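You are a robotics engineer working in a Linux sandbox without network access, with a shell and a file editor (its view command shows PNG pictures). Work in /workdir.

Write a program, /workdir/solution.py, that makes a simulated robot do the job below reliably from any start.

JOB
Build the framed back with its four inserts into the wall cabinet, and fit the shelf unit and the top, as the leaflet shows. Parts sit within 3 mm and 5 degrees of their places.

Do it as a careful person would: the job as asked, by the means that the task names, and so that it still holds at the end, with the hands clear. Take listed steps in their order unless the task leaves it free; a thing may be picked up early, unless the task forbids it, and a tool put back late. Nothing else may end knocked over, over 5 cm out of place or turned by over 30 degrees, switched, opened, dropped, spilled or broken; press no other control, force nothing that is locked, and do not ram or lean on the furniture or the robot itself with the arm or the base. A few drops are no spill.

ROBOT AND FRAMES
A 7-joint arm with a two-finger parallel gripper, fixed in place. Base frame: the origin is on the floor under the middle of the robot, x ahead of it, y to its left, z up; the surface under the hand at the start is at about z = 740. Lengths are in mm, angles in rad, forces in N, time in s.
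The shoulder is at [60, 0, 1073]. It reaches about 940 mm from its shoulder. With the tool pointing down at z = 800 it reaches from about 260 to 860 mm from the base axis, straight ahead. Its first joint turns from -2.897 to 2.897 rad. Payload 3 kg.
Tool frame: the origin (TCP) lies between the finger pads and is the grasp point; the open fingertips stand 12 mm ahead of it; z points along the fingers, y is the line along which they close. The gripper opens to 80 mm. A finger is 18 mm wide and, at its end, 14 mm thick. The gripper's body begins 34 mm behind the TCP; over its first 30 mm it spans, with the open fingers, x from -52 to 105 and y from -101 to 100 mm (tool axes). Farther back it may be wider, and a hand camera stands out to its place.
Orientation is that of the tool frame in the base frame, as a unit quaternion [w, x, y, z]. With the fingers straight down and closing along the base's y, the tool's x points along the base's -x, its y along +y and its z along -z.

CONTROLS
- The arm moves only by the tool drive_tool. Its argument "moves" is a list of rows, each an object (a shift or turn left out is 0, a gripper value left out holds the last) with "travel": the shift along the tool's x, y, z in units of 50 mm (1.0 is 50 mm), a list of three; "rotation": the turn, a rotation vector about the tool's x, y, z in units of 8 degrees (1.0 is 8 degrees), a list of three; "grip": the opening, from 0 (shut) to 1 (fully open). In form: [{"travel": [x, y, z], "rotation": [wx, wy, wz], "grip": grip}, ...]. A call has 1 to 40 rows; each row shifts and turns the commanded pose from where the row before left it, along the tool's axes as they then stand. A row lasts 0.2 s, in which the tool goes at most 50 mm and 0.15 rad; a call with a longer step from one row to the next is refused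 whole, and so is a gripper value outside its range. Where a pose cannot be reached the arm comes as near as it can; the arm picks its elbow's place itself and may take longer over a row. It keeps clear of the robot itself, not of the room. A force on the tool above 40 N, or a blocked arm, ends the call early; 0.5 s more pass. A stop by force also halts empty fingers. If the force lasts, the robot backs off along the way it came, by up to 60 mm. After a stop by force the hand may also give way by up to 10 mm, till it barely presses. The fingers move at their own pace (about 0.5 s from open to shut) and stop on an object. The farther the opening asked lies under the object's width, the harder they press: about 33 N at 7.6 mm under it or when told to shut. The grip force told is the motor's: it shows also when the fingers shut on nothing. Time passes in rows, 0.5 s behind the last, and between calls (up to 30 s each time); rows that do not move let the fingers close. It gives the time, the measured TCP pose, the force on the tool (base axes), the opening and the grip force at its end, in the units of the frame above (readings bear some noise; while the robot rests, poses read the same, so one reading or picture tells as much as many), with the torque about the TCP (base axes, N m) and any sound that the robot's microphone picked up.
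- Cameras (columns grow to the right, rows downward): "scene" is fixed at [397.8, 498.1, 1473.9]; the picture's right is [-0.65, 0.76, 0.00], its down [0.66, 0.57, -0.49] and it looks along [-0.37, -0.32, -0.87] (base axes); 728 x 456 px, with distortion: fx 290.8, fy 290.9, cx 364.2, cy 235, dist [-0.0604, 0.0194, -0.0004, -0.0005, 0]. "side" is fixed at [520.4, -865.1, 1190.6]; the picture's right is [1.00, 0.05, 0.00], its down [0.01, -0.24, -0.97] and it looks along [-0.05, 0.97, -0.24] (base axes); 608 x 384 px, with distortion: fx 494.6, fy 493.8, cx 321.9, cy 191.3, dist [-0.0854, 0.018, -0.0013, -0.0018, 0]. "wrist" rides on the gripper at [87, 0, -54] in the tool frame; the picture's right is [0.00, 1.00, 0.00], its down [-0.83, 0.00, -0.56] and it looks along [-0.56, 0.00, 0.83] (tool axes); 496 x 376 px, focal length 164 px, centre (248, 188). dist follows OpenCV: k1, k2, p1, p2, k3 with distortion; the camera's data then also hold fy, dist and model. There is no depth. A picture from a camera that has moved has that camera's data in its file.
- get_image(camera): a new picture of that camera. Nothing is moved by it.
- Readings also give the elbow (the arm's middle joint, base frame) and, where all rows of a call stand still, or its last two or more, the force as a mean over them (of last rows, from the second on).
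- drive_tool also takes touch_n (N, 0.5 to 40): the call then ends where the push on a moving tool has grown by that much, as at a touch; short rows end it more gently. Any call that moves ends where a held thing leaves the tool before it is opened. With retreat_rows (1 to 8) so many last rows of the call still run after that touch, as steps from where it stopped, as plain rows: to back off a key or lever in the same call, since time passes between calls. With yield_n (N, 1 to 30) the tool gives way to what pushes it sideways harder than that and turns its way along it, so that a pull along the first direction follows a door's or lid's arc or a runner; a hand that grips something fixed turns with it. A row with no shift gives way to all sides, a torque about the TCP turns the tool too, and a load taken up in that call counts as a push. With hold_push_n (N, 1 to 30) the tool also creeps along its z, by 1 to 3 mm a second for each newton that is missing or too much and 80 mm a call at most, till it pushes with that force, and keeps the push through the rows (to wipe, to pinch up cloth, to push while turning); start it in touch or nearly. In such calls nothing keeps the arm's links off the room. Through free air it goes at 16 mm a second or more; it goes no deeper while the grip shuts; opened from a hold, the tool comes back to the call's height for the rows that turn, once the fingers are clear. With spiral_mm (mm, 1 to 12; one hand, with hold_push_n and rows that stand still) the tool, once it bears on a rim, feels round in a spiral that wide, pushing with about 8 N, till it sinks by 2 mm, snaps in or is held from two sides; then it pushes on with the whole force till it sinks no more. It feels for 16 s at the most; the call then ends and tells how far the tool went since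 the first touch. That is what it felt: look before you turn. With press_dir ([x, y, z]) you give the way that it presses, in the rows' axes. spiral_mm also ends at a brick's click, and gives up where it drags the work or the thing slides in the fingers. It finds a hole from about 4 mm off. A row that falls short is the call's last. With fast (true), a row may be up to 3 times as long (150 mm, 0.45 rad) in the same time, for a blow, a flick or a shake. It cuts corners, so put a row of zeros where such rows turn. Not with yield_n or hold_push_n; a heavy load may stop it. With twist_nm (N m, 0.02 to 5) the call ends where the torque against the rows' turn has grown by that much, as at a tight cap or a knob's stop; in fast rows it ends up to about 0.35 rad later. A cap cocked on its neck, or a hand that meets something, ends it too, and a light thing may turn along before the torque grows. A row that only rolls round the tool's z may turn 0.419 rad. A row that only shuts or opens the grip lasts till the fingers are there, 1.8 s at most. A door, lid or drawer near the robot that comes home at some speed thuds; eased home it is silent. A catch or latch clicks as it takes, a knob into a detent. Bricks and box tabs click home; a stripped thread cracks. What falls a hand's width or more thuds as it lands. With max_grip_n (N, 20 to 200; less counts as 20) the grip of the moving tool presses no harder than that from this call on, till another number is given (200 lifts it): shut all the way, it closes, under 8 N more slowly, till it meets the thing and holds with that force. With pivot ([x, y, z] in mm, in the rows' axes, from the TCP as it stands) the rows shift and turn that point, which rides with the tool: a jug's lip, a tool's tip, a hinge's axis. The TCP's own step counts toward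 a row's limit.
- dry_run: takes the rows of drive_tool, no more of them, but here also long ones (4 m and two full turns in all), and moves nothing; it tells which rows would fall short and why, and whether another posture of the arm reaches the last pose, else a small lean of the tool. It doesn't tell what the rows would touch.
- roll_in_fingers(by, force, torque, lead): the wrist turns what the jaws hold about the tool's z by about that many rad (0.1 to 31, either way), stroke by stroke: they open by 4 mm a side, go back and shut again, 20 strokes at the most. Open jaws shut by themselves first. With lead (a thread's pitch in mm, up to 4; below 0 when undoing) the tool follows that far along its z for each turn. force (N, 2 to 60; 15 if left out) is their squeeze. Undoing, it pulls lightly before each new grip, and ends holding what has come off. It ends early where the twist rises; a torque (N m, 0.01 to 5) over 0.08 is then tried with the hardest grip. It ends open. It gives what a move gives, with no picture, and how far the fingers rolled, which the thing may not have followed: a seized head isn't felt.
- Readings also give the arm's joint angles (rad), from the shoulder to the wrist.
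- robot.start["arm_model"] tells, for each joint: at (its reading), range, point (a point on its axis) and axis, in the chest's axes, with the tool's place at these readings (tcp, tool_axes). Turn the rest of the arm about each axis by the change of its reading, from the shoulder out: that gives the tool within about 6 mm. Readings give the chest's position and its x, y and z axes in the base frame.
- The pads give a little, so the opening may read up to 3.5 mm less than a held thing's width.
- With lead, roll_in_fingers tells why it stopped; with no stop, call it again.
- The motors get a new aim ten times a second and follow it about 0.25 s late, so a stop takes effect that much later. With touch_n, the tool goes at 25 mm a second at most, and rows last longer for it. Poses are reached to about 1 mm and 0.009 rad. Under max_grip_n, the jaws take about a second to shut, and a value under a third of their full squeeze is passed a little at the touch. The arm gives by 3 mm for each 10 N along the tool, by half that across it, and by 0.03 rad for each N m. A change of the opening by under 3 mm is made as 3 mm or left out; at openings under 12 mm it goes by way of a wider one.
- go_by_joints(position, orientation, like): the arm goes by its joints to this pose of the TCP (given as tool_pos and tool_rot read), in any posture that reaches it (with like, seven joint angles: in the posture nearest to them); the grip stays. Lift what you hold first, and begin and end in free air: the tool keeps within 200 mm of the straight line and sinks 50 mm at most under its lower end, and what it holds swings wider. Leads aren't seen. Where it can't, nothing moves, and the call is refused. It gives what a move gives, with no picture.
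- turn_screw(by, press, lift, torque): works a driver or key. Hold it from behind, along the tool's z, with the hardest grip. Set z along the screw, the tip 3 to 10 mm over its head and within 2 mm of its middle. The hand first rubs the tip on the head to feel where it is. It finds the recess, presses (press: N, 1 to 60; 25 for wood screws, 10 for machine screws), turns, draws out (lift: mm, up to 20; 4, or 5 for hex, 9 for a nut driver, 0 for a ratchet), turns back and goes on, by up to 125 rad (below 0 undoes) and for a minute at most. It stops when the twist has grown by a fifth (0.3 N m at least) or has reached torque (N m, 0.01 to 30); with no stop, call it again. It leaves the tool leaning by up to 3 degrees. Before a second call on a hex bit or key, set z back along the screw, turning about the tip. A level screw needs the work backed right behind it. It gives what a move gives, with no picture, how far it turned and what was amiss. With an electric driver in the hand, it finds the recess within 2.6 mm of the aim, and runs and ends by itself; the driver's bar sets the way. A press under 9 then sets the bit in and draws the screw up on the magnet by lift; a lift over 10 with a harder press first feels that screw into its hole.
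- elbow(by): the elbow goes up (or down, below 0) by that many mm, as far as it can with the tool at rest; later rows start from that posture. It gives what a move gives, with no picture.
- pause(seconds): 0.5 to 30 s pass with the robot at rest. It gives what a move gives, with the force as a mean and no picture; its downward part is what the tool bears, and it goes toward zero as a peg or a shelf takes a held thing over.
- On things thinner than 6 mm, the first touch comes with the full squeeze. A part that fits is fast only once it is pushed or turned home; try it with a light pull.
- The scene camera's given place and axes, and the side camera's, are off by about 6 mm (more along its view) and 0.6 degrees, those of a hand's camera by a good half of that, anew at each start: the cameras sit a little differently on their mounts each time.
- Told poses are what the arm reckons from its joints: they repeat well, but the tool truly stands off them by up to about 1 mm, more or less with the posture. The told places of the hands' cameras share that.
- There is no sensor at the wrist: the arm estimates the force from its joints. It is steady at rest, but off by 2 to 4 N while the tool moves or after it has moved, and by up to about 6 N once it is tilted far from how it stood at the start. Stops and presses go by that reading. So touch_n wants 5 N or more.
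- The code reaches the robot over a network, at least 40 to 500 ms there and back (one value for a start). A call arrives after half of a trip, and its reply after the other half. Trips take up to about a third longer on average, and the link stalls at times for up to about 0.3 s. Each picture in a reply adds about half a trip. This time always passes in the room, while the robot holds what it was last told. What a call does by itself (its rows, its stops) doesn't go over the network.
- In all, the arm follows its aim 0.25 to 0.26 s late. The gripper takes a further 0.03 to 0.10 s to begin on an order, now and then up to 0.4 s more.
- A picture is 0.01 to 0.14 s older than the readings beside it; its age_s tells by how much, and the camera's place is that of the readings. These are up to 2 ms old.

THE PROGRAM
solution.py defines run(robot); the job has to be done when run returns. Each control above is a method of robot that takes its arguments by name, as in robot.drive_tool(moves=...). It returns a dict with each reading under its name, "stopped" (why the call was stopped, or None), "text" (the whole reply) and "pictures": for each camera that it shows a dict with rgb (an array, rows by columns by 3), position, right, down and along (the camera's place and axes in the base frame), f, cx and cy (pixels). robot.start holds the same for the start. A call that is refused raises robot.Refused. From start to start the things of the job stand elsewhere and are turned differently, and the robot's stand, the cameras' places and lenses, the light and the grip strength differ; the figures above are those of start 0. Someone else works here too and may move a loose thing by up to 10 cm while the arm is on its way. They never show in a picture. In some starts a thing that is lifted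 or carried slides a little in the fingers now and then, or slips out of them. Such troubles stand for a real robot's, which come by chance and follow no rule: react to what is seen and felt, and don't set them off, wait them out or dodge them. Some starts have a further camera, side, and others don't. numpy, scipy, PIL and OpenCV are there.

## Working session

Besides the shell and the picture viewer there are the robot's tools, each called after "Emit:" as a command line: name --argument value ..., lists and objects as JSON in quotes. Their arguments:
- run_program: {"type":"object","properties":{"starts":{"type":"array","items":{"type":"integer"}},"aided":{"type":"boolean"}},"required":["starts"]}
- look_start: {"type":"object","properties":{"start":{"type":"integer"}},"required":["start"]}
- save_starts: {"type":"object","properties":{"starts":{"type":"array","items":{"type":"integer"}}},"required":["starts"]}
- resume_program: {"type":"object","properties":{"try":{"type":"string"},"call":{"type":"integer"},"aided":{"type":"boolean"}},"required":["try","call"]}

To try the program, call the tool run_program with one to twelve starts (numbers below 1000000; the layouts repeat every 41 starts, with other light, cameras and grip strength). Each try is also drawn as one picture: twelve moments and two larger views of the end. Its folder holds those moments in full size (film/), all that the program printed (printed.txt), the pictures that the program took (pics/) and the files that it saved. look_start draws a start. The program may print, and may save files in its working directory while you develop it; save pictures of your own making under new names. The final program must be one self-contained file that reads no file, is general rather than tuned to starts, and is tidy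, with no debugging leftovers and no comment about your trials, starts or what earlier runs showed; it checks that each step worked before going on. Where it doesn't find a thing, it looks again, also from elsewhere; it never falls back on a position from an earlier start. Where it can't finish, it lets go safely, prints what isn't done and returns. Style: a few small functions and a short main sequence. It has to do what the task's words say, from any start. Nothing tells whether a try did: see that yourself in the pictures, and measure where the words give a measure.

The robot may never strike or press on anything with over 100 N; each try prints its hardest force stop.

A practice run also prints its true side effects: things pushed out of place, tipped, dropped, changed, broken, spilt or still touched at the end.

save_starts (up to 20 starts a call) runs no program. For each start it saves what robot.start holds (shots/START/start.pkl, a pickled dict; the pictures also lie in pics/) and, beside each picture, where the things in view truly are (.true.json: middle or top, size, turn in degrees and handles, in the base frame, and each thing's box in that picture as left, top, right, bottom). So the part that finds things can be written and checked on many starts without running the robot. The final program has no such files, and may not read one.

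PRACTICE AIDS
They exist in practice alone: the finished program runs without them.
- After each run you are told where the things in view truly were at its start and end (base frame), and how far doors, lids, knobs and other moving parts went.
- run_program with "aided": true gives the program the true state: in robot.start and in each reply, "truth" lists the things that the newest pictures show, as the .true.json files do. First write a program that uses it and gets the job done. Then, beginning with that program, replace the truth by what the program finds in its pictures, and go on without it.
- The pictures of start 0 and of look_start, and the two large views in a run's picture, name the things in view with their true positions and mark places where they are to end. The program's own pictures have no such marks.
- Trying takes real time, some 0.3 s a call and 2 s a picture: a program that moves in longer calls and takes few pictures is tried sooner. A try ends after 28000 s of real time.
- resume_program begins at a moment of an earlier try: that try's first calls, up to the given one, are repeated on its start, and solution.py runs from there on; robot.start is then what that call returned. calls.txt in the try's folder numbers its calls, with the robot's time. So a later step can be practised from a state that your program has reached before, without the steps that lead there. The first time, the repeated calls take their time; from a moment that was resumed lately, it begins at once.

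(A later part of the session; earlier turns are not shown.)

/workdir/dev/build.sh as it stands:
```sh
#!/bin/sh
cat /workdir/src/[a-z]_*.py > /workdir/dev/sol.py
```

```bash
cd /workdir; cat > dev/gym.sh <<'E'
#!/bin/sh
for r in "$@"; do awk -v r=$r '
/^== state/ {st=$3}
/^STEP/ {l=substr(r,10)" s"st" "$3}
/^! (found again|measured)/ {match($0,/\[[^\[]*\]$/); x=substr($0,RSTART); gsub(/ +/," ",x); last=x}
/^! rake/ {l=l ($NF=="True" ? " P" : " r")}
/^   shift/ {l=l" shift"}
/^! stood/ {l=l" stood"$NF}
/^! (dropped|mistaken|withdraw|put)/ {l=l" "$2}
/^! (OK|FAIL)/ {print l, last, $0}' /workdir/runs/$r/log.txt; done
E
chmod +x dev/gym.sh; dev/gym.sh $(ls runs | grep ^051); cat dev/top.py; cat dev/fall.py; cat dev/t74.py
```

```text
497 s28 muntin dropped r [-0. 1. 0.] ! FAIL muntin the hand cannot get at the muntin
497 s136 top dropped shift stood3 r P P P P r r r [ 0.01 -1. -0.07] ! FAIL top r the top rail cannot be picked up
497 s564 middle dropped r r r r r r r r [ 0.13 -0.97 -0.2 ] ! FAIL middle the hand cannot get at the middle rail
498 s28 top dropped [-0. -0. 1.] ! FAIL top r the top rail is not found
498 s148 middle dropped r r r r r r r r r [-0. -1. 0.] ! FAIL middle the middle rail cannot be picked up
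498 s546 bottom shift dropped shift [ 0. -0. 1.] ! OK bottom
499 s28 middle dropped r r r r r r r r [-0. 1. 0.] ! FAIL middle the middle rail cannot be picked up
499 s503 bottom shift dropped stood2 shift mistaken stood0 shift [-0. -1. 0.03] ! OK bottom
499 s788 muntin [-0. -1. 0.03] ! FAIL muntin the hand cannot get at the muntin
500 s28 bottom shift dropped  ! FAIL bottom 
500 s72 muntin dropped r r r r r r [-0.03 1. 0. ] ! FAIL muntin the hand cannot get at the muntin
500 s399 top dropped [-0. -1. 0.01] ! FAIL top r the top rail is not found
501 s28 muntin r dropped r stood0 r [-0.05 0.92 -0.38] ! OK muntin
501 s350 top dropped [0.04 0.01 1. ] ! OK top r
501 s448 middle shift dropped [-0. 1. -0.] ! FAIL middle the hand cannot get at the middle rail
502 s28 top dropped r r stood3 mistaken stood0 [-0. -1. -0.01] ! OK top r
502 s313 middle shift dropped r r r r r r r r r [-0. 1. 0.] ! FAIL middle the middle rail cannot be picked up
502 s727 bottom shift dropped stood2 shift stood0 [-0.08 -1. -0.06] ! OK bottom
503 s46 middle shift dropped [0.03 0.02 1. ] ! OK middle
503 s157 bottom shift withdraw dropped stood3 stood0 [ 0. -1. 0.01] ! OK bottom
503 s527 muntin [ 0. -1. 0.01] ! FAIL muntin the muntin is not found
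504 s28 bottom dropped shift stood3 put stood3 stood0 shift [-0. -1. 0.] ! OK bottom
504 s312 muntin [-0. -1. 0.] ! FAIL muntin the muntin is not found
504 s354 top dropped stood2 shift stood2 r shift dropped dropped stood3 shift withdraw put stood3 [-0. 1. 0.] ! FAIL top r the top rail does not go in
505 s28 muntin dropped shift shift shift shift shift shift shift shift shift [-0. 1. 0.] ! FAIL muntin the muntin cannot be picked up
505 s244 top dropped shift stood3 shift stood0 shift [-0.13 0.99 -0.02] ! OK top r
505 s513 middle dropped r r r r r r r r r [-0. 1. -0.] ! FAIL middle the middle rail cannot be picked up
506 s28 top shift dropped shift stood3 shift mistaken shift shift shift shift stood0 withdraw [ 0. -1. -0.02] ! OK top r
506 s414 middle shift dropped P r r r r P r P r [ 0. 1. -0.] ! FAIL middle the middle rail cannot be picked up
506 s812 bottom dropped stood2 stood0 [0. 1. 0.] ! OK bottom
507 s28 middle dropped P r r r r [-0. 1. 0.] ! FAIL middle the arm finds no free way
507 s269 bottom shift shift dropped [0. 0. 1.] ! OK bottom
507 s386 muntin r [0. 0. 1.] ! FAIL muntin the muntin is not found
508 s28 bottom dropped stood2 stood0 [ 0.1 -0.99 -0.03] ! OK bottom
508 s212 muntin dropped r r r r r r r r r [0.03 1. 0. ] ! FAIL muntin the muntin cannot be picked up
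508 s733 top dropped stood2 stood0 [-0. -1. -0.] ! OK top r
from t14 import *
def plan_view(scene,hands=(),s=0.5):
    im=np.full((int(1250*s),int(1100*s),3),40,'u1')
    px=lambda P:np.c_[(P[:,0]+100)*s,(1000-P[:,1])*s].round().astype('i4')
    B=[(apply(t.pose,list(itertools.product(*b))),t) for t in scene for b in t.shape.hull]
    for C,t in sorted(B,key=lambda c:c[0][:,2].max()):
        h=C[:,2].max()-BENCH; cv2.fillConvexPoly(im,cv2.convexHull(px(C)),(int(90+min(h,200)*.8),int(160-min(h,200)*.5),70))
    for T,op in hands:
        for b in hand(op).hull: cv2.polylines(im,[cv2.convexHull(px(apply(T,list(itertools.product(*b)))))],True,(120,200,255))
    cv2.circle(im,tuple(px(SHOULDER[None])[0]),int(796*s),(255,255,255)); cv2.circle(im,tuple(px(SHOULDER[None])[0]),5,(255,255,255))
    return im
if __name__=='__main__':
    S=list(map(int,sys.argv[1:])); sheet([plan_view(scene_of(s),s=.42) for s in S],S,4)
"""Synthetic falls: scenes at each step, and crude resting poses."""
from top import *
def clone(sc):
    new=[Thing(t.shape,t.place.copy()) for t in sc]
    for a,b in zip(sc,new): b.carrier=new[sc.index(a.carrier)] if a.carrier else None
    return new
def stages(st):
    import t14; t14.out=''; sol.shift=t14.fake_shift
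    scene=scene_of(st); out=[]
    with contextlib.redirect_stdout(io.StringIO()):
      for sh,seats in FRAME+FILLING:
        for _ in seats:
            fr=open_seats(sh,seats,scene)
            if len(riders(scene[0],scene))==3: make_room(None,FILLING,scene)
            part,h=choose_part(sh,fr,scene); o=without(part,scene); seat=fr[0]
            if not h and not part.carrier and (p:=choose_shift(part,fr,scene,scene)): t14.fake_shift(None,p,scene); part,h=choose_part(sh,fr,scene)
            h=h or choose_hold(part,fr,o,28)
            if h: seat=h.seat
            out.append(([(t.name,t.place.copy(),scene.index(t.carrier) if t.carrier else None) for t in scene],scene.index(part),seat.middle))
            part.carrier,part.place=scene[0],seat.place
    return out
def load_stage(st,k):
    S,i,goal=pickle.load(open(f'/workdir/tmp/stages{st}.pkl','rb'))[k]
    sc=[Thing(SH[n],T) for n,T,c in S]
    for t,(n,T,c) in zip(sc,S): t.carrier=None if c is None else sc[c]
    return sc,sc[i],goal
def heightmap(sc):
    H=np.zeros((1500,1400),'f4')
    B=[apply(t.pose,list(itertools.product(*b))) for t in sc for b in t.shape.hull]
    for C in sorted(B,key=lambda C:C[:,2].max()): cv2.fillConvexPoly(H,cv2.convexHull((C[:,:2]+(200,300)).round().astype('i4')),float(C[:,2].max()-BENCH))
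    return H
def settle(shape,xy,yaw,H,flip):
    flat=pose(rz=90*(shape in POSTS))@LIES[4+flip]; P=np.concatenate([np.stack(np.meshgrid(*[np.linspace(a,b,int((b-a)/4)+2) for a,b in box]),-1).reshape(-1,3) for box in shape.hull])-shape.middle
    def h(p,r):
        R=pose(rz=yaw)@pose(ry=p)@pose(rx=r)@flat; Q=apply(R,P); u=(Q[:,:2]+xy+(200,300)).round().astype(int)
        return (H[u[:,1].clip(0,1499),u[:,0].clip(0,1399)]-Q[:,2]).max(),R
    p=r=0
    for s in (6,3,1,.3):
        while True:
            c=min(((h(p+a*s,r+b*s)[0],abs(a)+abs(b),p+a*s,r+b*s) for a in(-1,0,1) for b in(-1,0,1)))
            if c[1]==0: break
            p,r=c[2:]
    z,R=h(p,r); return (pose(*xy,BENCH+z+.2)@R@pose(*-shape.middle)) if z<45 and abs(p)<35 and abs(r)<60 else None
LAST={1:2,2:2,3:8,4:10,5:10}
def cases(st,k,n,seed=0):
    dice=np.random.default_rng(st*100+k+seed*10000); sc,part,goal=load_stage(st,k); H=heightmap(without(part,sc)); out=[]
    while len(out)<n:
        c=part.middle[:2]+(goal[:2]-part.middle[:2])*(dice.uniform(0,.6) if dice.random()<.35 else 0); a=dice.uniform(0,360)
        if part.shape in RAILS: xy=c+dice.normal(size=2)*25; a=pp(part.pose)[5]+dice.normal()*25
        else: xy=c+pose(rz=a)[:2,0]*dice.uniform(20,part.shape.radius*1.9); a+=dice.normal()*25
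        T=settle(part.shape,xy,a,H,dice.integers(2))
        if T is not None and on_bench(Thing(part.shape,T),sc): out.append(T)
    return out
def case_scene(st,k,T):
    sc,part,_=load_stage(st,LAST.get(k,k)); part.place,part.carrier=T,None
    sh,pl=next(s for s in (FRAME+FILLING)[::1 if LAST.get(k,k)<8 else -1] if s[0] is part.shape)
    return sc,part,open_seats(sh,pl,sc)
LAYOUTS=sorted(int(f.split('scene')[-1][:-4]) for f in glob.glob('/workdir/tmp/scene*.pkl'))
if __name__=='__main__':
    for st in LAYOUTS[int(sys.argv[1])::2]:
        pickle.dump(stages(st),open(f'/workdir/tmp/stages{st}.pkl','wb'))
        pickle.dump({k:cases(st,k,2) for k in (0,1,2,3,4,6)},open(f'/workdir/tmp/falls{st}.pkl','wb'))
from fall import *
res={}
for st in LAYOUTS[int(sys.argv[1])::2]:
    for k,Ts in pickle.load(open(f'/workdir/tmp/falls{st}.pkl','rb')).items():
        if str(k) not in sys.argv[2]: continue
        for i,T in enumerate(Ts[:int(sys.argv[3])]):
            sc,part,seats=case_scene(st,k,T); o=without(part,sc); t0=time.time()
            if min(gap(part,t) for t in o)<-1: continue
            r='hold' if choose_hold(part,seats,o,15) else ('shift' if p[0] is part else 'other') if (p:=choose_shift(part,seats,sc,sc)) else 'hold28' if choose_hold(part,seats,o,28) else 'NOSPOT' if any(take(part,g,w,o,28) for c,g,w in grasps(part.shape,lie(T))) else 'NOGRIP'
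            res[st,k,i]=r,time.time()-t0
            pickle.dump(res,open(f'/workdir/tmp/res{sys.argv[1]}.pkl','wb'))
```

```bash
cd /workdir && cat > dev/seg.sh <<'E'
#!/bin/sh
# seg.sh RUN from_call to_call [pattern to drop]
awk -v a=$2 -v b=$3 '/^  #/{n=substr($1,2)+0} n>=a && n<=b' /workdir/runs/$1/log.txt | grep -vE "go_by|picture|travel${4:+|$4}" | sed -E 's/  +/ /g; s/ T=\[[^]]*\]//' | cut -c1-150
E
chmod +x dev/seg.sh; dev/seg.sh 051_start498 44 148 'drive|^    ' ; echo; dev/seg.sh 051_start500 55 72 '^    '
```

```text
 near fit 0.96 [-0.05 0.04 -0.21 0.02 0.08 0.01]
 gripped 12.1 [-0.6 0.49 0.33 -0.1 -0.03 -0.09]
! practice drop route
! dropped top rail at [ 493.56 444.76 1014.9 ] home [247.82 649.56 754.86]
 watch [('carcass', 0.87), ('top', 0.92), ('shelf unit', 0.81), ('bottom rail', 0.96)]
 watch [('carcass', 0.85), ('top', 0.93), ('shelf unit', 0.85), ('bottom rail', 0.93), ('middle rail', 0.83)]
 watch [('carcass', 0.84), ('top', 0.92), ('shelf unit', 0.84), ('bottom rail', 0.93), ('middle rail', 0.85)]
! found again top rail [-559.14 50.71 25.86 0.08 -0.25 17.05] [-0. -0. 1.]
 hold top rail 0.0 [ -0. 0. -18. 0. 0. 0.] [0. 0. 0. 0. 0. 0.]
 slid -80 9.1 2.3
 watch [('shelf unit', 0.88), ('top rail', 0.48)]
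 far fit 0.42 [-86.05 -2.49 1.59 -0.02 0.07 0.04]
 watch [('carcass', 0.67), ('shelf unit', 0.89)]
 slid 20 15.9 8.5
 watch [('carcass', 0.71), ('top', 0.83), ('shelf unit', 0.93)]
 slid -30 26.6 17.9
 watch [('carcass', 0.8), ('top', 0.92), ('shelf unit', 0.91)]
 slid 18 36.4 36.1
! FAIL top r the top rail is not found
== state 148
== state 148
STEP 1 middle
 hold middle rail 13.8 [ -0. 0. -18. 0. 24. 0.] [0. 1.5 0. 0. 0. 0. ]

 #57 drive t=117.0 p=[313.0, 505.0, 854.7] F=[-0.3, -1.4, 1.4] w=16.9 
 slid 0 25.3 25.3
 watch [('carcass', 0.85), ('top', 0.84), ('middle rail', 0.99), ('top rail', 0.98), ('bottom rail', 0.97)]
 far fit 0.97 [ 0.11 0.05 0.37 -0.04 0. -0.02]
 #60 drive t=121.5 p=[312.5, 505.1, 804.2] F=[-0.3, 0.5, 1.1] w=16.9 
 near fit 0.97 [-0.57 -0.3 -0.27 -0.04 -0.07 0.04]
 #63 drive t=125.4 p=[313.3, 505.9, 764.7] F=[0.3, -1.3, 1.0] w=16.9 
 #64 drive t=126.5 p=[313.3, 505.9, 764.9] F=[-0.3, -0.4, 1.6] w=11.8 
 gripped 11.8 [-0.39 -0.2 -0.48 0.23 0.03 -0.13]
 #65 drive t=128.3 p=[313.2, 505.7, 793.7] F=[-0.1, -1.0, -0.2] w=11.8 
 #66 drive t=129.3 p=[312.8, 505.4, 853.9] F=[-1.1, -1.0, 0.5] w=11.8 
 #67 drive t=132.2 p=[313.0, 505.2, 1019.9] F=[-1.2, -1.6, -0.3] w=0.0 stopped in row 10: the held thing left the tool; the command
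! dropped bottom rail at [ 294.19 488. 1009.53] home [294.31 488.85 754.6 ]
 #68 drive t=133.2 p=[312.6, 505.7, 1080.6] F=[-0.8, -1.4, 1.6] w=0.0 
! practice drop route
 #71 drive t=137.5 p=[294.6, 488.9, 1060.3] F=[-0.3, 0.3, 0.5] w=25.1 
 #72 drive t=138.5 p=[294.6, 488.9, 1060.3] F=[-0.3, 0.3, 0.4] w=0.0 
! FAIL bottom 
== state 72
== state 72
STEP 1 muntin
 hold muntin 15.0 [ -0. 0. -54. 0. 24. 0.] [0. 0. 0. 0. 0. 0.]
```

```bash
cd /workdir && dev/seg.sh 051_start497 150 300 'drive|^    |   at|slid' | head -40; echo; dev/seg.sh 051_start504 375 880 'drive|^    |   at|slid|watch|near|RETRY' | head -120 | awk '!/ fit top/ || $4<0.7'
```

```text
 near fit 0.92 [-0.76 -0.02 0.38 0. 0.05 0. ]
 gripped 11.8 [-0.51 0.03 -0.65 0.07 0.01 -0.06]
! practice drop route
! dropped top rail at [ 286.89 495.9 1048.85] home [128.61 600.31 755.79]
 watch [('carcass', 0.81), ('top', 0.82), ('shelf unit', 0.69), ('bottom rail', 0.83), ('middle rail', 0.88)]
! found again top rail [ -7.33 -201.09 19.26 -100.08 12.63 -6.03] [ 0.01 -0.98 -0.2 ]
! measured top rail [ -6.87 -200.36 16.8 -90.62 12.62 -6.66] [ 0. -1. -0.04]
 shift top rail 8.9 [-124. -8.4 -15. -90. -0. 0. ] [0. 0. 0. 0. 0. 0.] [ -57.01 10.64 -292.32 1.89 -59.99 -1.01] 130
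 watch [('top', 0.84), ('bottom rail', 0.88), ('top rail', 0.95)]
 far fit 0.83 [ 0.27 0.34 -0.17 0.02 0.09 0.07]
 near fit 0.95 [-0.12 -0.05 0.04 0.03 -0.03 -0.02]
 gripped 29.6 [ 0.16 0.48 0.26 -0.22 -0. -0.03]
 hold top rail 4.3 [-81. -11.34 -15. -85.58 32.85 -32.85] [0. 0. 0. 0. 0. 0.]
 watch [('shelf unit', 0.86), ('top rail', 0.91)]
 far fit 0.92 [-0.07 0.42 0.06 -0.05 -0.06 0. ]
 near fit 0.93 [-0.12 0.06 -0.1 -0.04 -0.06 -0.08]
 gripped 29.6 [ 0.19 0.04 -0.38 -0.22 0.09 0.13]
 fit top rail 0.66 [ 0.68 0.89 0.03 1.41 -0.94 -0.01] 0.74 [ 1.63 2.64 0.73 0.94 -0.69 -0.01]
 fit top rail 0.74 [ 0.08 0.16 -0. -0.07 0.03 -0. ] 0.74 [ 0.24 0.43 -0.03 -0.19 0.1 -0. ]
 fit top rail 0.72 [ 0.01 -0.09 0. -0.11 0.13 -0. ] 0.73 [ 0.03 -0.06 0. -0.15 0.16 -0. ]
 end [ 0.2 -0.41 1.63 -0.07 0.03 -0.19] left 1.6
! stood up top rail 3
 hold top rail 0.6 [-128. 0. -22. 0. 42. 0.] [0. 0. 0. 0. 0. 0.]
 watch []
 far fit 0.09 [ 0.4 5.3 -2.13 -1.16 0.02 0.03]
 watch [('carcass', 0.82), ('top', 0.9), ('shelf unit', 0.77)]
! found again top rail [-128.64 83.28 42.98 35.03 -41.08 81.78] [ 0.01 -1. -0.07]
! measured top rail [-128.56 83.23 43.02 35.03 -41.06 81.81] [ 0.01 -1. -0.07]
 watch [('carcass', 0.74), ('top', 0.93), ('shelf unit', 0.81), ('bottom rail', 0.78)]
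! rake top rail [802.79 372.79 756.14] [ 0.3 0.09 -0.95] [-0.86 35.99 0. ] False

! practice drop route
! dropped top rail at [ 329.29 296.76 1014.55] home [212.71 606.29 754.41]
! found again top rail [ 1.43 -8.21 21.64 90. -0.51 -0.19] [-0. 1. -0.]
! measured top rail [ 1.12 -38.42 20.72 0.31 127.59 126.38] [ 0. 1. -0.01]
 hold top rail 10.2 [ -81. 11.34 -15. -39.46 -102.8 102.8 ] [0. 0. 0. 0. 0. 0.]
 far fit 0.88 [ 0.3 1.09 -0.26 -0. -0.06 0. ]
 gripped 29.6 [ 0.14 -0.73 -0.12 0.08 -0.14 0.05]
 fit top rail 0.64 [-0.01 0.18 0.46 -0.04 -0.36 -0.01] 0.52 [ 0.18 0.34 -12.88 -0.66 0.08 -0.1 ]
 end [ 1.27 2.11 -0.25 -0.93 0.49 0.08] left -0.1
! stood up top rail 2
 shift top rail -1.2 [128. 0. -15. -0. -90. -0.] [0. 0. 0. 0. 0. 0.] [ 0. 28.66 1.41 -25. -0. 0. ] 0.5
 far fit 0.36 [-22.8 -9.29 -3.28 -1.17 -0.1 -0.08]
! found again top rail [ 136.71 -140.76 1.93 -0.85 1.65 83.51] [-0.11 0.99 -0.01]
! measured top rail [ 137.29 -140.03 31.97 133.42 119.27 -2.01] [-0.11 -0.99 0. ]
 hold top rail -2.9 [ -0. -11.34 -15. 39.46 -102.8 -102.8 ] [0. 0. 0. 0. 0. 0.]
 far fit 0.87 [ 0.21 -0.22 -0.06 0.01 0.04 0.05]
 gripped 29.6 [-0.14 0.08 0.45 0.04 -0.07 0.02]
 end [ 0.3 0.17 0.14 -0.03 0.07 0.04] left 0.2
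! stood up top rail 2
 hold top rail -0.8 [128. 0. -22. -64.51 -0. 168.04] [0. 0. 0. 0. 0. 0.]
 far fit 0.10 [68.4 6.11 2.32 -0.21 0.03 -0.04]
! found again bottom rail [ 20.3 146.85 6.77 -72.39 -46.88 53.15] [ 0. -0.99 0.13]
! measured bottom rail [ -6.85 159.14 9.93 86.4 55.37 47.97] [-0. 0.99 -0.14]
! found again top rail [ 71.32 177.11 -155.16 -119.19 -119.26 -17.19] [ 0. -1. -0.01]
! measured top rail [ 72.23 185.35 -184.47 10.9 14. -88.74] [-0.01 -1. -0.03]
! rake top rail [723.96 481.44 757.7 ] [ 0.29 0.1 -0.95] [-12.12 33.9 0. ] False
 shift top rail 13.6 [-138. -10.75 -15. -89. 15.69 -15.69] [0. 0. 0. 0. 0. 0.] [ 6.34 1.5 -33.57 1.96 -24.99 -0.78] 0.5
 far fit 0.94 [-0.12 0.15 0.08 0.06 -0.15 -0.14]
 gripped 29.9 [ 0.27 -0.25 -0.5 0.11 -0.08 0.19]
 hold top rail 3.8 [-81. -11.34 -15. -85.58 32.85 -32.85] [0. 0. 0. 0. 0. 0.]
 far fit 0.97 [-0.58 0.32 0.2 0. 0.14 -0.03]
 gripped 29.6 [-0.01 -0.21 0.39 -0.04 0.21 0.04]
! dropped top rail at [741.89 575.19 994.79] home [741.89 574.92 745.49]
 hold top rail 5.2 [-81. -11.34 -15. -85.58 32.85 -32.85] [0. 0. 0. 0. 0. 0.]
 far fit 0.96 [-0.46 0.33 0.4 -0. 0.09 -0.04]
 gripped 29.6 [ 0.65 0.45 0.1 -0.05 0.04 -0.32]
! dropped top rail at [729.31 578.14 973.87] home [730.37 578.47 745.48]
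! found again top rail [-1.15 -1.45 20.23 -3.99 10.45 0.96] [-0.01 -1. -0.07]
! measured top rail [ 3.93 -0.22 49.93 -179.23 -0.45 16.19] [-0. 1. 0.]
 hold top rail 4.5 [ -0. 11.34 -15. 85.58 32.85 32.85] [0. 0. 0. 0. 0. 0.]
 far fit 0.89 [-0.02 0.3 -0.36 -0.01 0.01 0.04]
 gripped 29.6 [-0.45 -0.21 -0.16 -0.04 0.01 0.06]
 end [ 0.16 0.96 0.71 -0.02 0.04 -0.12] left 0.7
! stood up top rail 3
 shift top rail -0.6 [-128. 0. -15. 85.58 32.85 32.85] [0. 0. 0. 0. 0. 0.] [ 0. -12.99 7.5 -60. -0. -0. ] 0.5
 far fit 0.81 [ 0.06 0.62 -0.27 0.09 -0.09 -0.06]
 groove 0.0
 gripped 29.9 [-0.25 0.07 0.03 -0.05 -0.23 0.17]
 hold top rail 1.6 [-128. 0. -22. 0. 42. 0.] [0. 0. 0. 0. 0. 0.]
 far fit 0.72 [-0.32 -1.78 1.73 -0.81 -0.1 -0.21]
 groove 16.5
 gripped 12.0 [-0.34 0.2 -0.34 -0. 0.12 -0.03]
 fit top rail 0.07 [ 0. 1.54 0.04 -0.07 0. -0.39] 0.07 [ 0. 1.3 8.9 -0.15 1.98 -0.39]
 sagged 0.95 [ 1.47 -1.21 0.52 -1.59 42.47 -1.08]
 fit top rail 0.15 [-0. -0.07 -0.02 0. -0.01 -0.04] 0.17 [ -0. 0.4 -11.38 0.03 -1.66 -0.28]
 sagged 0.70 [ 0. 0. 0. -0. 0. -0.]
 fit top rail 0.17 [-0. -0.09 0.02 0. 0.01 -0.12] 0.22 [ -0. 0.35 -11.63 0.02 -0.57 -0.3 ]
 sagged 0.70 [ 0. -0. 0. -0. -0. 0.]
 end [ 3.46 1.96 73.04 18.4 -4.58 1.04] left 120.5
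 fit top rail 0.19 [-0. 0.51 -0.07 0.02 -0.01 -0.09] 0.23 [ 0. 0.29 -0.38 0.02 -0.82 -0.2 ]
 sagged 0.70 [ 0. -0. 0. 0. -0. -0.]
 end [ 2.8 2.02 110.21 4.12 -1.64 0.34] left 121.3
 fit top rail 0.21 [-0. 0.03 -0.08 -0.01 -0.01 0.11] 0.21 [ 0. -0.14 -0.35 -0.01 -0.66 0.05]
 sagged 0.70 [-0. 0. 0. 0. 0. -0.]
 end [ 1.18 4.32 109.68 4.4 -1.44 0.81] left 121.4
 fit top rail 0.20 [-0. 0.16 -0.03 -0. -0.01 0.03] 0.20 [-0. -0.06 -7.8 -0.01 2.43 0. ]
 sagged 0.70 [ 0. 0. -0. -0. 0. -0.]
 end [ 1.95 4.71 109.72 4.64 -1.29 0.82] left 122.0
! withdraw
! put back
 fit top rail 0.26 [ 0. -0.36 0.03 -0.02 0.01 0.16] 0.26 [ 0. -0.38 0.12 -0.02 0.22 0.13]
 sagged 0.70 [ 0. 0. -0. -0. 0. -0.]
 fit top rail 0.24 [ 0. -0.22 -0.01 -0.03 -0.01 0.01] 0.22 [ 0. 0.31 -0.47 0.01 -1.2 -0.13]
 sagged 0.70 [-0. 0. -0. -0. -0. -0.]
 fit top rail 0.24 [-0. 0.06 -0.19 -0.01 0.03 -0.05] 0.26 [ 0. 0.04 -1.14 -0. -2.09 -0.24]
 sagged 0.70 [ 0. -0. 0. -0. 0. -0.]
 end [-0.08 -0.71 1.38 -0.63 -0.17 0.27] left 1.7
! stood up top rail 3
! FAIL top r the top rail does not go in
== state 880
! stopped
real 1895 s, waiting 1221 s, 880 calls
```

```bash
cd /workdir && ls && wc -l src/*.py && cat dev/final.sh && cat dev/use.sh && cat tmp/hdr.py
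```

```text
__pycache__
bak
dev
pics
runs
shots
solution.py
src
start0
tmp
  211 src/a_geometry.py
  337 src/b_vision.py
  159 src/c_arm.py
  182 src/d_survey.py
  317 src/e_planning.py
  224 src/f_handling.py
  336 src/g_placing.py
   50 src/h_main.py
 1816 total
#!/bin/sh
# writes the self-contained solution.py
cd /workdir/dev; ./build.sh
python - <<'P'
import re
s=open('/workdir/dev/sol.py').read()
s=''.join(l for l in s.splitlines(True) if not re.match(r' *print\("(   |! )',l) and not l.rstrip().endswith('# dev'))
s=re.sub(r'\n{4,}','\n\n\n',s).rstrip()+'\n'
open('/workdir/solution.py','w').write(s)
P
python -m py_compile /workdir/solution.py; python -m pyflakes /workdir/solution.py 2>/dev/null; grep -c "" /workdir/solution.py; grep -n "print(" /workdir/solution.py
#!/bin/sh
# use.sh 'RESUME=...' 'STOP=3' ... : writes the dev solution.py
cd /workdir/dev; ./build.sh; cp wrapper.py ../solution.py; for a in "$@"; do echo "$a" >> ../solution.py; done
import sys; sys.path.insert(0,'/workdir/dev')
import ed
sub=lambda f,*a: ed.sub(f'/workdir/src/{f}.py',*a); func=lambda f,*a: ed.func(f'/workdir/src/{f}.py',*a)
```

```bash
cd /workdir && cat src/f_handling.py
```

```text
# ---------------------------------------------------------------- picking up

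def steer(arm, target, **options):
    """Bring the load, or else the tool, to a pose, making good what the moves before missed by."""
    held = arm.load.place if arm.load else np.eye(4)
    tool = pose(*arm.lag) @ target @ inv(held)
    stopped = arm.slide(tool, step=np.clip(norm((tool - arm.aim)[:3, 3]) / 4, 1.5, 6), **options)
    if not stopped:
        arm.lag = (arm.lag + 0.6 * (target - arm.pose @ held)[:3, 3]).clip(-1, 1) * (1, 1, 0)
    return stopped


def sight(part, views, scene, sigma=RESTING):
    """Fit a part that waits. One in a rack is seen edge-on, so the rack and its neighbours tell where it is."""
    if part.carrier:
        fit(part.carrier, views, scene, np.multiply(sigma, 0.6), carried=riders(part.carrier, scene))
        return fit(Thing(part.shape, part.pose), views, without(part, scene), (0.2, 0.5, 0.2, 0.5, 0.1, 0.3))
    score = fit(part, views, scene, sigma)
    if sigma is RESTING and part.shape in (*RAILS, STILE, TOP) and (shift := slid(part, views)).any():
        part.pose = part.pose @ pose(*shift)
        return fit(part, views, scene, sigma)
    return score


def look_at(arm, point, heading, scene):
    """A close view of a point from one side, as a list that is empty if the hand has no room there."""
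    for height in (100, 170, 250):
        if (joints := reach(pose(*point, rz=heading) @ pose(-70, 0, height) @ DOWN, 0, arm.opening, scene, 3)[1]) is not None:
            with contextlib.suppress(Unreachable):
                travel(arm, joints, scene)
                return [arm.look()]
    return []


def side_view(arm, rail, scene):
    """A view across a rail, which shows both its ends."""
    across = direction(rail.pose[:, 0]) + 90
    across += 180 * (np.cos(np.radians(across - bearing(rail.middle))) < 0)
    return look_at(arm, rail.middle, across, scene) or look_at(arm, rail.middle, across + 180, scene)


def falls(thing, views, scene, radius):
    """Guesses at where a thing is now: by its outline as it stands or lies level, and by its silhouette as it lies anyhow."""
    shape, silhouettes = thing.shape, Silhouettes(thing.shape, views, scene)
    ways = (4,) if shape in FLAT else (0, 4) if shape in RAILS else (0, 4, 5) if shape is SHELF else (0,)
    levels = (0, 14, 22)[:1 + (shape in RAILS + FLAT) + (shape is INSERT)]        # bench, rack, rim of the scrap tray
    rests = [raised(resting(shape, LIES[way]), BENCH + z) for way in ways for z in levels]
    places = [place for rest in rests for _, place in candidates(shape, rest, views, thing.middle, radius)]
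    places += silhouettes.search(thing.middle, radius) + [thing.pose] * bool(thing.carrier)
    return [(silhouettes.likeness(place), place) for place in places]


def strayed(views, scene, least):
    """The things that are loose on the bench and not where some views should show them."""
    shown = [t for t in scene if t.shape in (CARCASS, *GRIPS) and not t.carrier and in_sight(t, views, scene)]
    scores = [fit(Thing(t.shape, t.pose), views, without(t, scene), (1.5, 1.5, 0.7, 0.15, 0.15, 0.5)) for t in shown]
    print("   watch", [(t.name, round(float(s), 2)) for t, s in zip(shown, scores)])
    return [t for t, score in zip(shown, scores) if score < least]


def relocate(arm, thing, views, radius, known, scene, least):
    """Find a thing among the known ones in some views, and measure it closely if it has fallen; returns whether it is found."""
    if thing.middle[2] > BENCH + 1 and sight(thing, views, known) > 0.7:
        return True
    found = Thing(thing.shape, thing.pose)
    if not locate(found, falls(found, views, known, radius), views, known, least - 0.1):
        return False
    print("! found again", thing.name, offset(thing.pose, found.pose), found.pose[2, :3])
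    if found.pose[2, 2] < 0.999 or thing.shape in FLAT:
        headings = bearing(found.middle) + np.arange(0, 360, 90)
        views = views[-3:] + [view for heading in headings for view in look_at(arm, found.middle, heading, scene)]
        if not locate(found, [(0.6, found.pose)] + falls(found, views, known, thing.shape.radius / 2), views, known, least - 0.1):
            return False
        print("! measured", thing.name, offset(thing.pose, found.pose), found.pose[2, :3])
    toppled = abs(found.pose[2, :3] @ thing.pose[2, :3]) < 0.7
    thing.carrier, thing.pose = None if toppled else thing.carrier, found.pose
    thing.fallen = True
    return True


def find_again(arm, thing, scene):
    """Look for a thing and any that it has knocked: around the place where it was, and then from farther off."""
    azimuth, radius, views = bearing(thing.middle), min(norm((thing.middle - SHOULDER)[:2]), 660), []
    for turn, height, search, least in ((0, 320, 220, 1.15), (20, 400, 350, 1.05), (45, 400, 700, 0.95)):
        for side in (-1, 0, 1):
            for joints in itertools.islice(postures(viewpoint(azimuth - side * turn, radius, height, 70 * side)), 1):
                with contextlib.suppress(Unreachable):
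                    travel(arm, joints, scene)
                    views.append(arm.look())
                    views[-1].free &= ~views[-1].cover([arm.load] if arm.load else [], 3)
        lost = [thing] + strayed(views, without(thing, scene), 0.5)
        known = [t for t in scene if t not in lost]
        for one in sorted(lost, key=lambda t: (-t.shape.radius, t is thing)):
            one.refound = relocate(arm, one, views, search, known, scene, least if one is thing else 1.15)
            known += [one] * one.refound
        if thing in known:
            return
    raise Trouble(f"the {thing.name} is not found")


def mistaken(part, views, scene):
    """Whether a rail or stile that stands again after a fall has its groove on the other side; its place is then put right."""
    if not (part.fallen and part.shape in (BOTTOM_RAIL, TOP_RAIL, STILE) and lie(part.pose) < 4):
        return False
    print("   groove %.1f" % grooves(part, views, scene, 0.15))
    if wrong := grooves(part, views, scene, 0.15) < -2:
        print("! mistaken")
        part.place = part.place @ (pose(2, rz=180) if part.shape is STILE else resting(part.shape, LIES[1]))
    return wrong


def seize(arm, part, hold, scene):
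    """Close the fingers on a part and return True, or else find anew what was not in its place."""
    arm.grip(hold.opening)
    views = side_view(arm, part, scene) if part.shape in RAILS and not part.carrier else []
    travel(arm, hold.joints, scene)
    arm.lag[:] = 0
    views.append(arm.look())
    before = part.pose  # dev
    expected, score, lost = part.middle, sight(part, views, scene), strayed(views[-1:], scene, 0.3)
    print("   far fit %.2f" % score, offset(before, part.pose))
    there = score > (0.3 if part.refound else 0.5) and not lost and norm(part.middle - expected) < 15
    across = (part.pose @ hold.grasp)[:3, 1]
    above = pose(*40 * ((0, 0, 1) - across[2] * across))       # along the part's faces, as it may lean
    if there and not arm.slide(above @ part.pose @ hold.grasp @ hold.lean, step=10, touch_n=15):
        views.append(arm.look())
        before = part.pose  # dev
        sight(part, views, scene, (1, 1, 0.7, 0.15, 0.15, 0.5))
        score = fit(Thing(part.shape, part.pose), views[-1:], without(part, scene), (0.3, 0.5, 0.3, 0.3, 0.1, 0.3))
        print("   near fit %.2f" % score, offset(before, part.pose))
        tool = part.pose @ hold.grasp @ hold.lean
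        if score > 0.3 and not mistaken(part, views, scene) and not steer(arm, tool, touch_n=15):
            arm.grip(0)
            missed = offset(tool, arm.pose)
            print("   gripped", arm.opening, missed)
            if -2.5 < arm.opening - hold.width < 2.5 + 12 * abs(hold.lean[1, 2]):
                arm.load, arm.home = part, Thing(part.shape, part.place, part.carrier)
                part.place, part.carrier = inv(hold.grasp @ pose(missed[0], 0, missed[2], ry=missed[4])), arm
                scene.remove(part)
                return True
            arm.grip(hold.opening)
    arm.slide(link_poses(hold.joints)[-1])
    for thing in lost or [part]:
        find_again(arm, thing, scene)
    return False


def release(arm, seat, scene):
    """Open the fingers and draw them off till they are above the load, which stays in a seat."""
    part, arm.load = arm.load, None
    arm.grip(ajar(arm.opening))
    back, top = arm.pose @ pose(z=-45), apply(part.pose, part.shape.points)[:, 2].max()
    way = [back, raised(back, max(50, top + 25 - back[2, 3]))]
    if in_cabinet(seat) or not free_way(way, arm.joints, arm.opening, scene):
        way = [raised(arm.pose, 30), raised(arm.pose, max(80, top + 25 - arm.pose[2, 3]))]
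    part.place, part.carrier, part.refound = seat.place, seat.carrier, False
    scene.append(part)
    arm.slide(way[0], step=10)
    arm.slide(way[1])


def shift(arm, plan, scene):
    """Drag or carry a part to another spot on the bench; returns whether the hand got hold of it."""
    part, hold, spot, height = plan
    print("   shift", part.name, round(hold.cost, 1), offset(DOWN, hold.grasp), offset(np.eye(4), hold.lean), offset(part.pose, spot.pose), height)
    if not seize(arm, part, hold, scene):
        return False
    goal = raised(spot.pose, np.clip(part.middle[2] - spot.middle[2], -1, 1)) @ inv(part.place)
    arm.slide(raised(arm.aim, height or 90), step=10)
    if height:
        arm.slide(raised(goal, height), raised(goal, -1 * (height > 1)), step=6, touch_n=12)
    else:
        insert(arm, spot, scene)
    release(arm, Thing(part.shape, part.pose), scene)
    return True


def rake(arm, part, scene, tried):
    """Push a part that the fingers cannot get round into the open, or draw it there by pressing on it."""
    before = part.pose
    find_again(arm, part, scene)
    if norm(offset(before, part.pose)) > 8:
        return
    if not (plan := choose_stroke(part, without(part, scene), tried)):
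        raise Trouble(f"the hand cannot get at the {part.name}")
    tried.append(plan)
    joints, start, stroke, pressing = plan
    print("! rake", part.name, start[:3, 3], start[:3, 2], stroke, pressing)
    arm.grip(0)
    travel(arm, joints, scene)
    arm.slide(raised(start, 3 * pressing), step=10, touch_n=8)
    if pressing:
        arm.slide(*[arm.aim] * 10, pose(*stroke) @ arm.aim, step=3, hold_push_n=8, press_dir=list(-start[2, :3]))
    else:
        arm.slide(pose(*stroke) @ raised(arm.aim, 0.5), step=5, touch_n=10)
    moved = (arm.pose - start)[:2, 3] / (1 + pressing)
    arm.slide(pose(*-5 * stroke / norm(stroke)) @ raised(arm.aim, 5), raised(arm.aim, 80), step=20)
    part.place, part.carrier = pose(*moved) @ part.pose, None
    find_again(arm, part, scene)


def fetch(arm, shape, seats, scene):
    """Pick up a part of a shape, after shifting it if it lies badly; returns the seat that the hold suits."""
    tried = []
    for _ in range(9):
        part, hold = choose_part(shape, seats, scene)
        later = [thing for thing in scene if thing.shape is not shape or in_cabinet(thing)]
        if not hold and not part.carrier and (plan := choose_shift(part, seats, scene, later)):
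            shift(arm, plan, scene)
            continue
        hold = hold or choose_hold(part, seats, without(part, scene), 28)
        if not hold:
            rake(arm, part, scene, tried)
            continue
        print("   hold", part.name, round(hold.cost, 1), offset(DOWN, hold.grasp), offset(np.eye(4), hold.lean))
        if seize(arm, part, hold, scene):
            arm.slide(raised(arm.aim, 30), step=10, touch_n=20)
            arm.slide(raised(arm.aim, 60))
            for thing in (part, arm.home, hold.seat) if lie(hold.seat.pose) == 1 else ():
                thing.place = thing.place @ resting(shape, LIES[1])         # the same either way up
            return hold.seat
    raise Trouble(f"the {NAMES[shape]} cannot be picked up")
```

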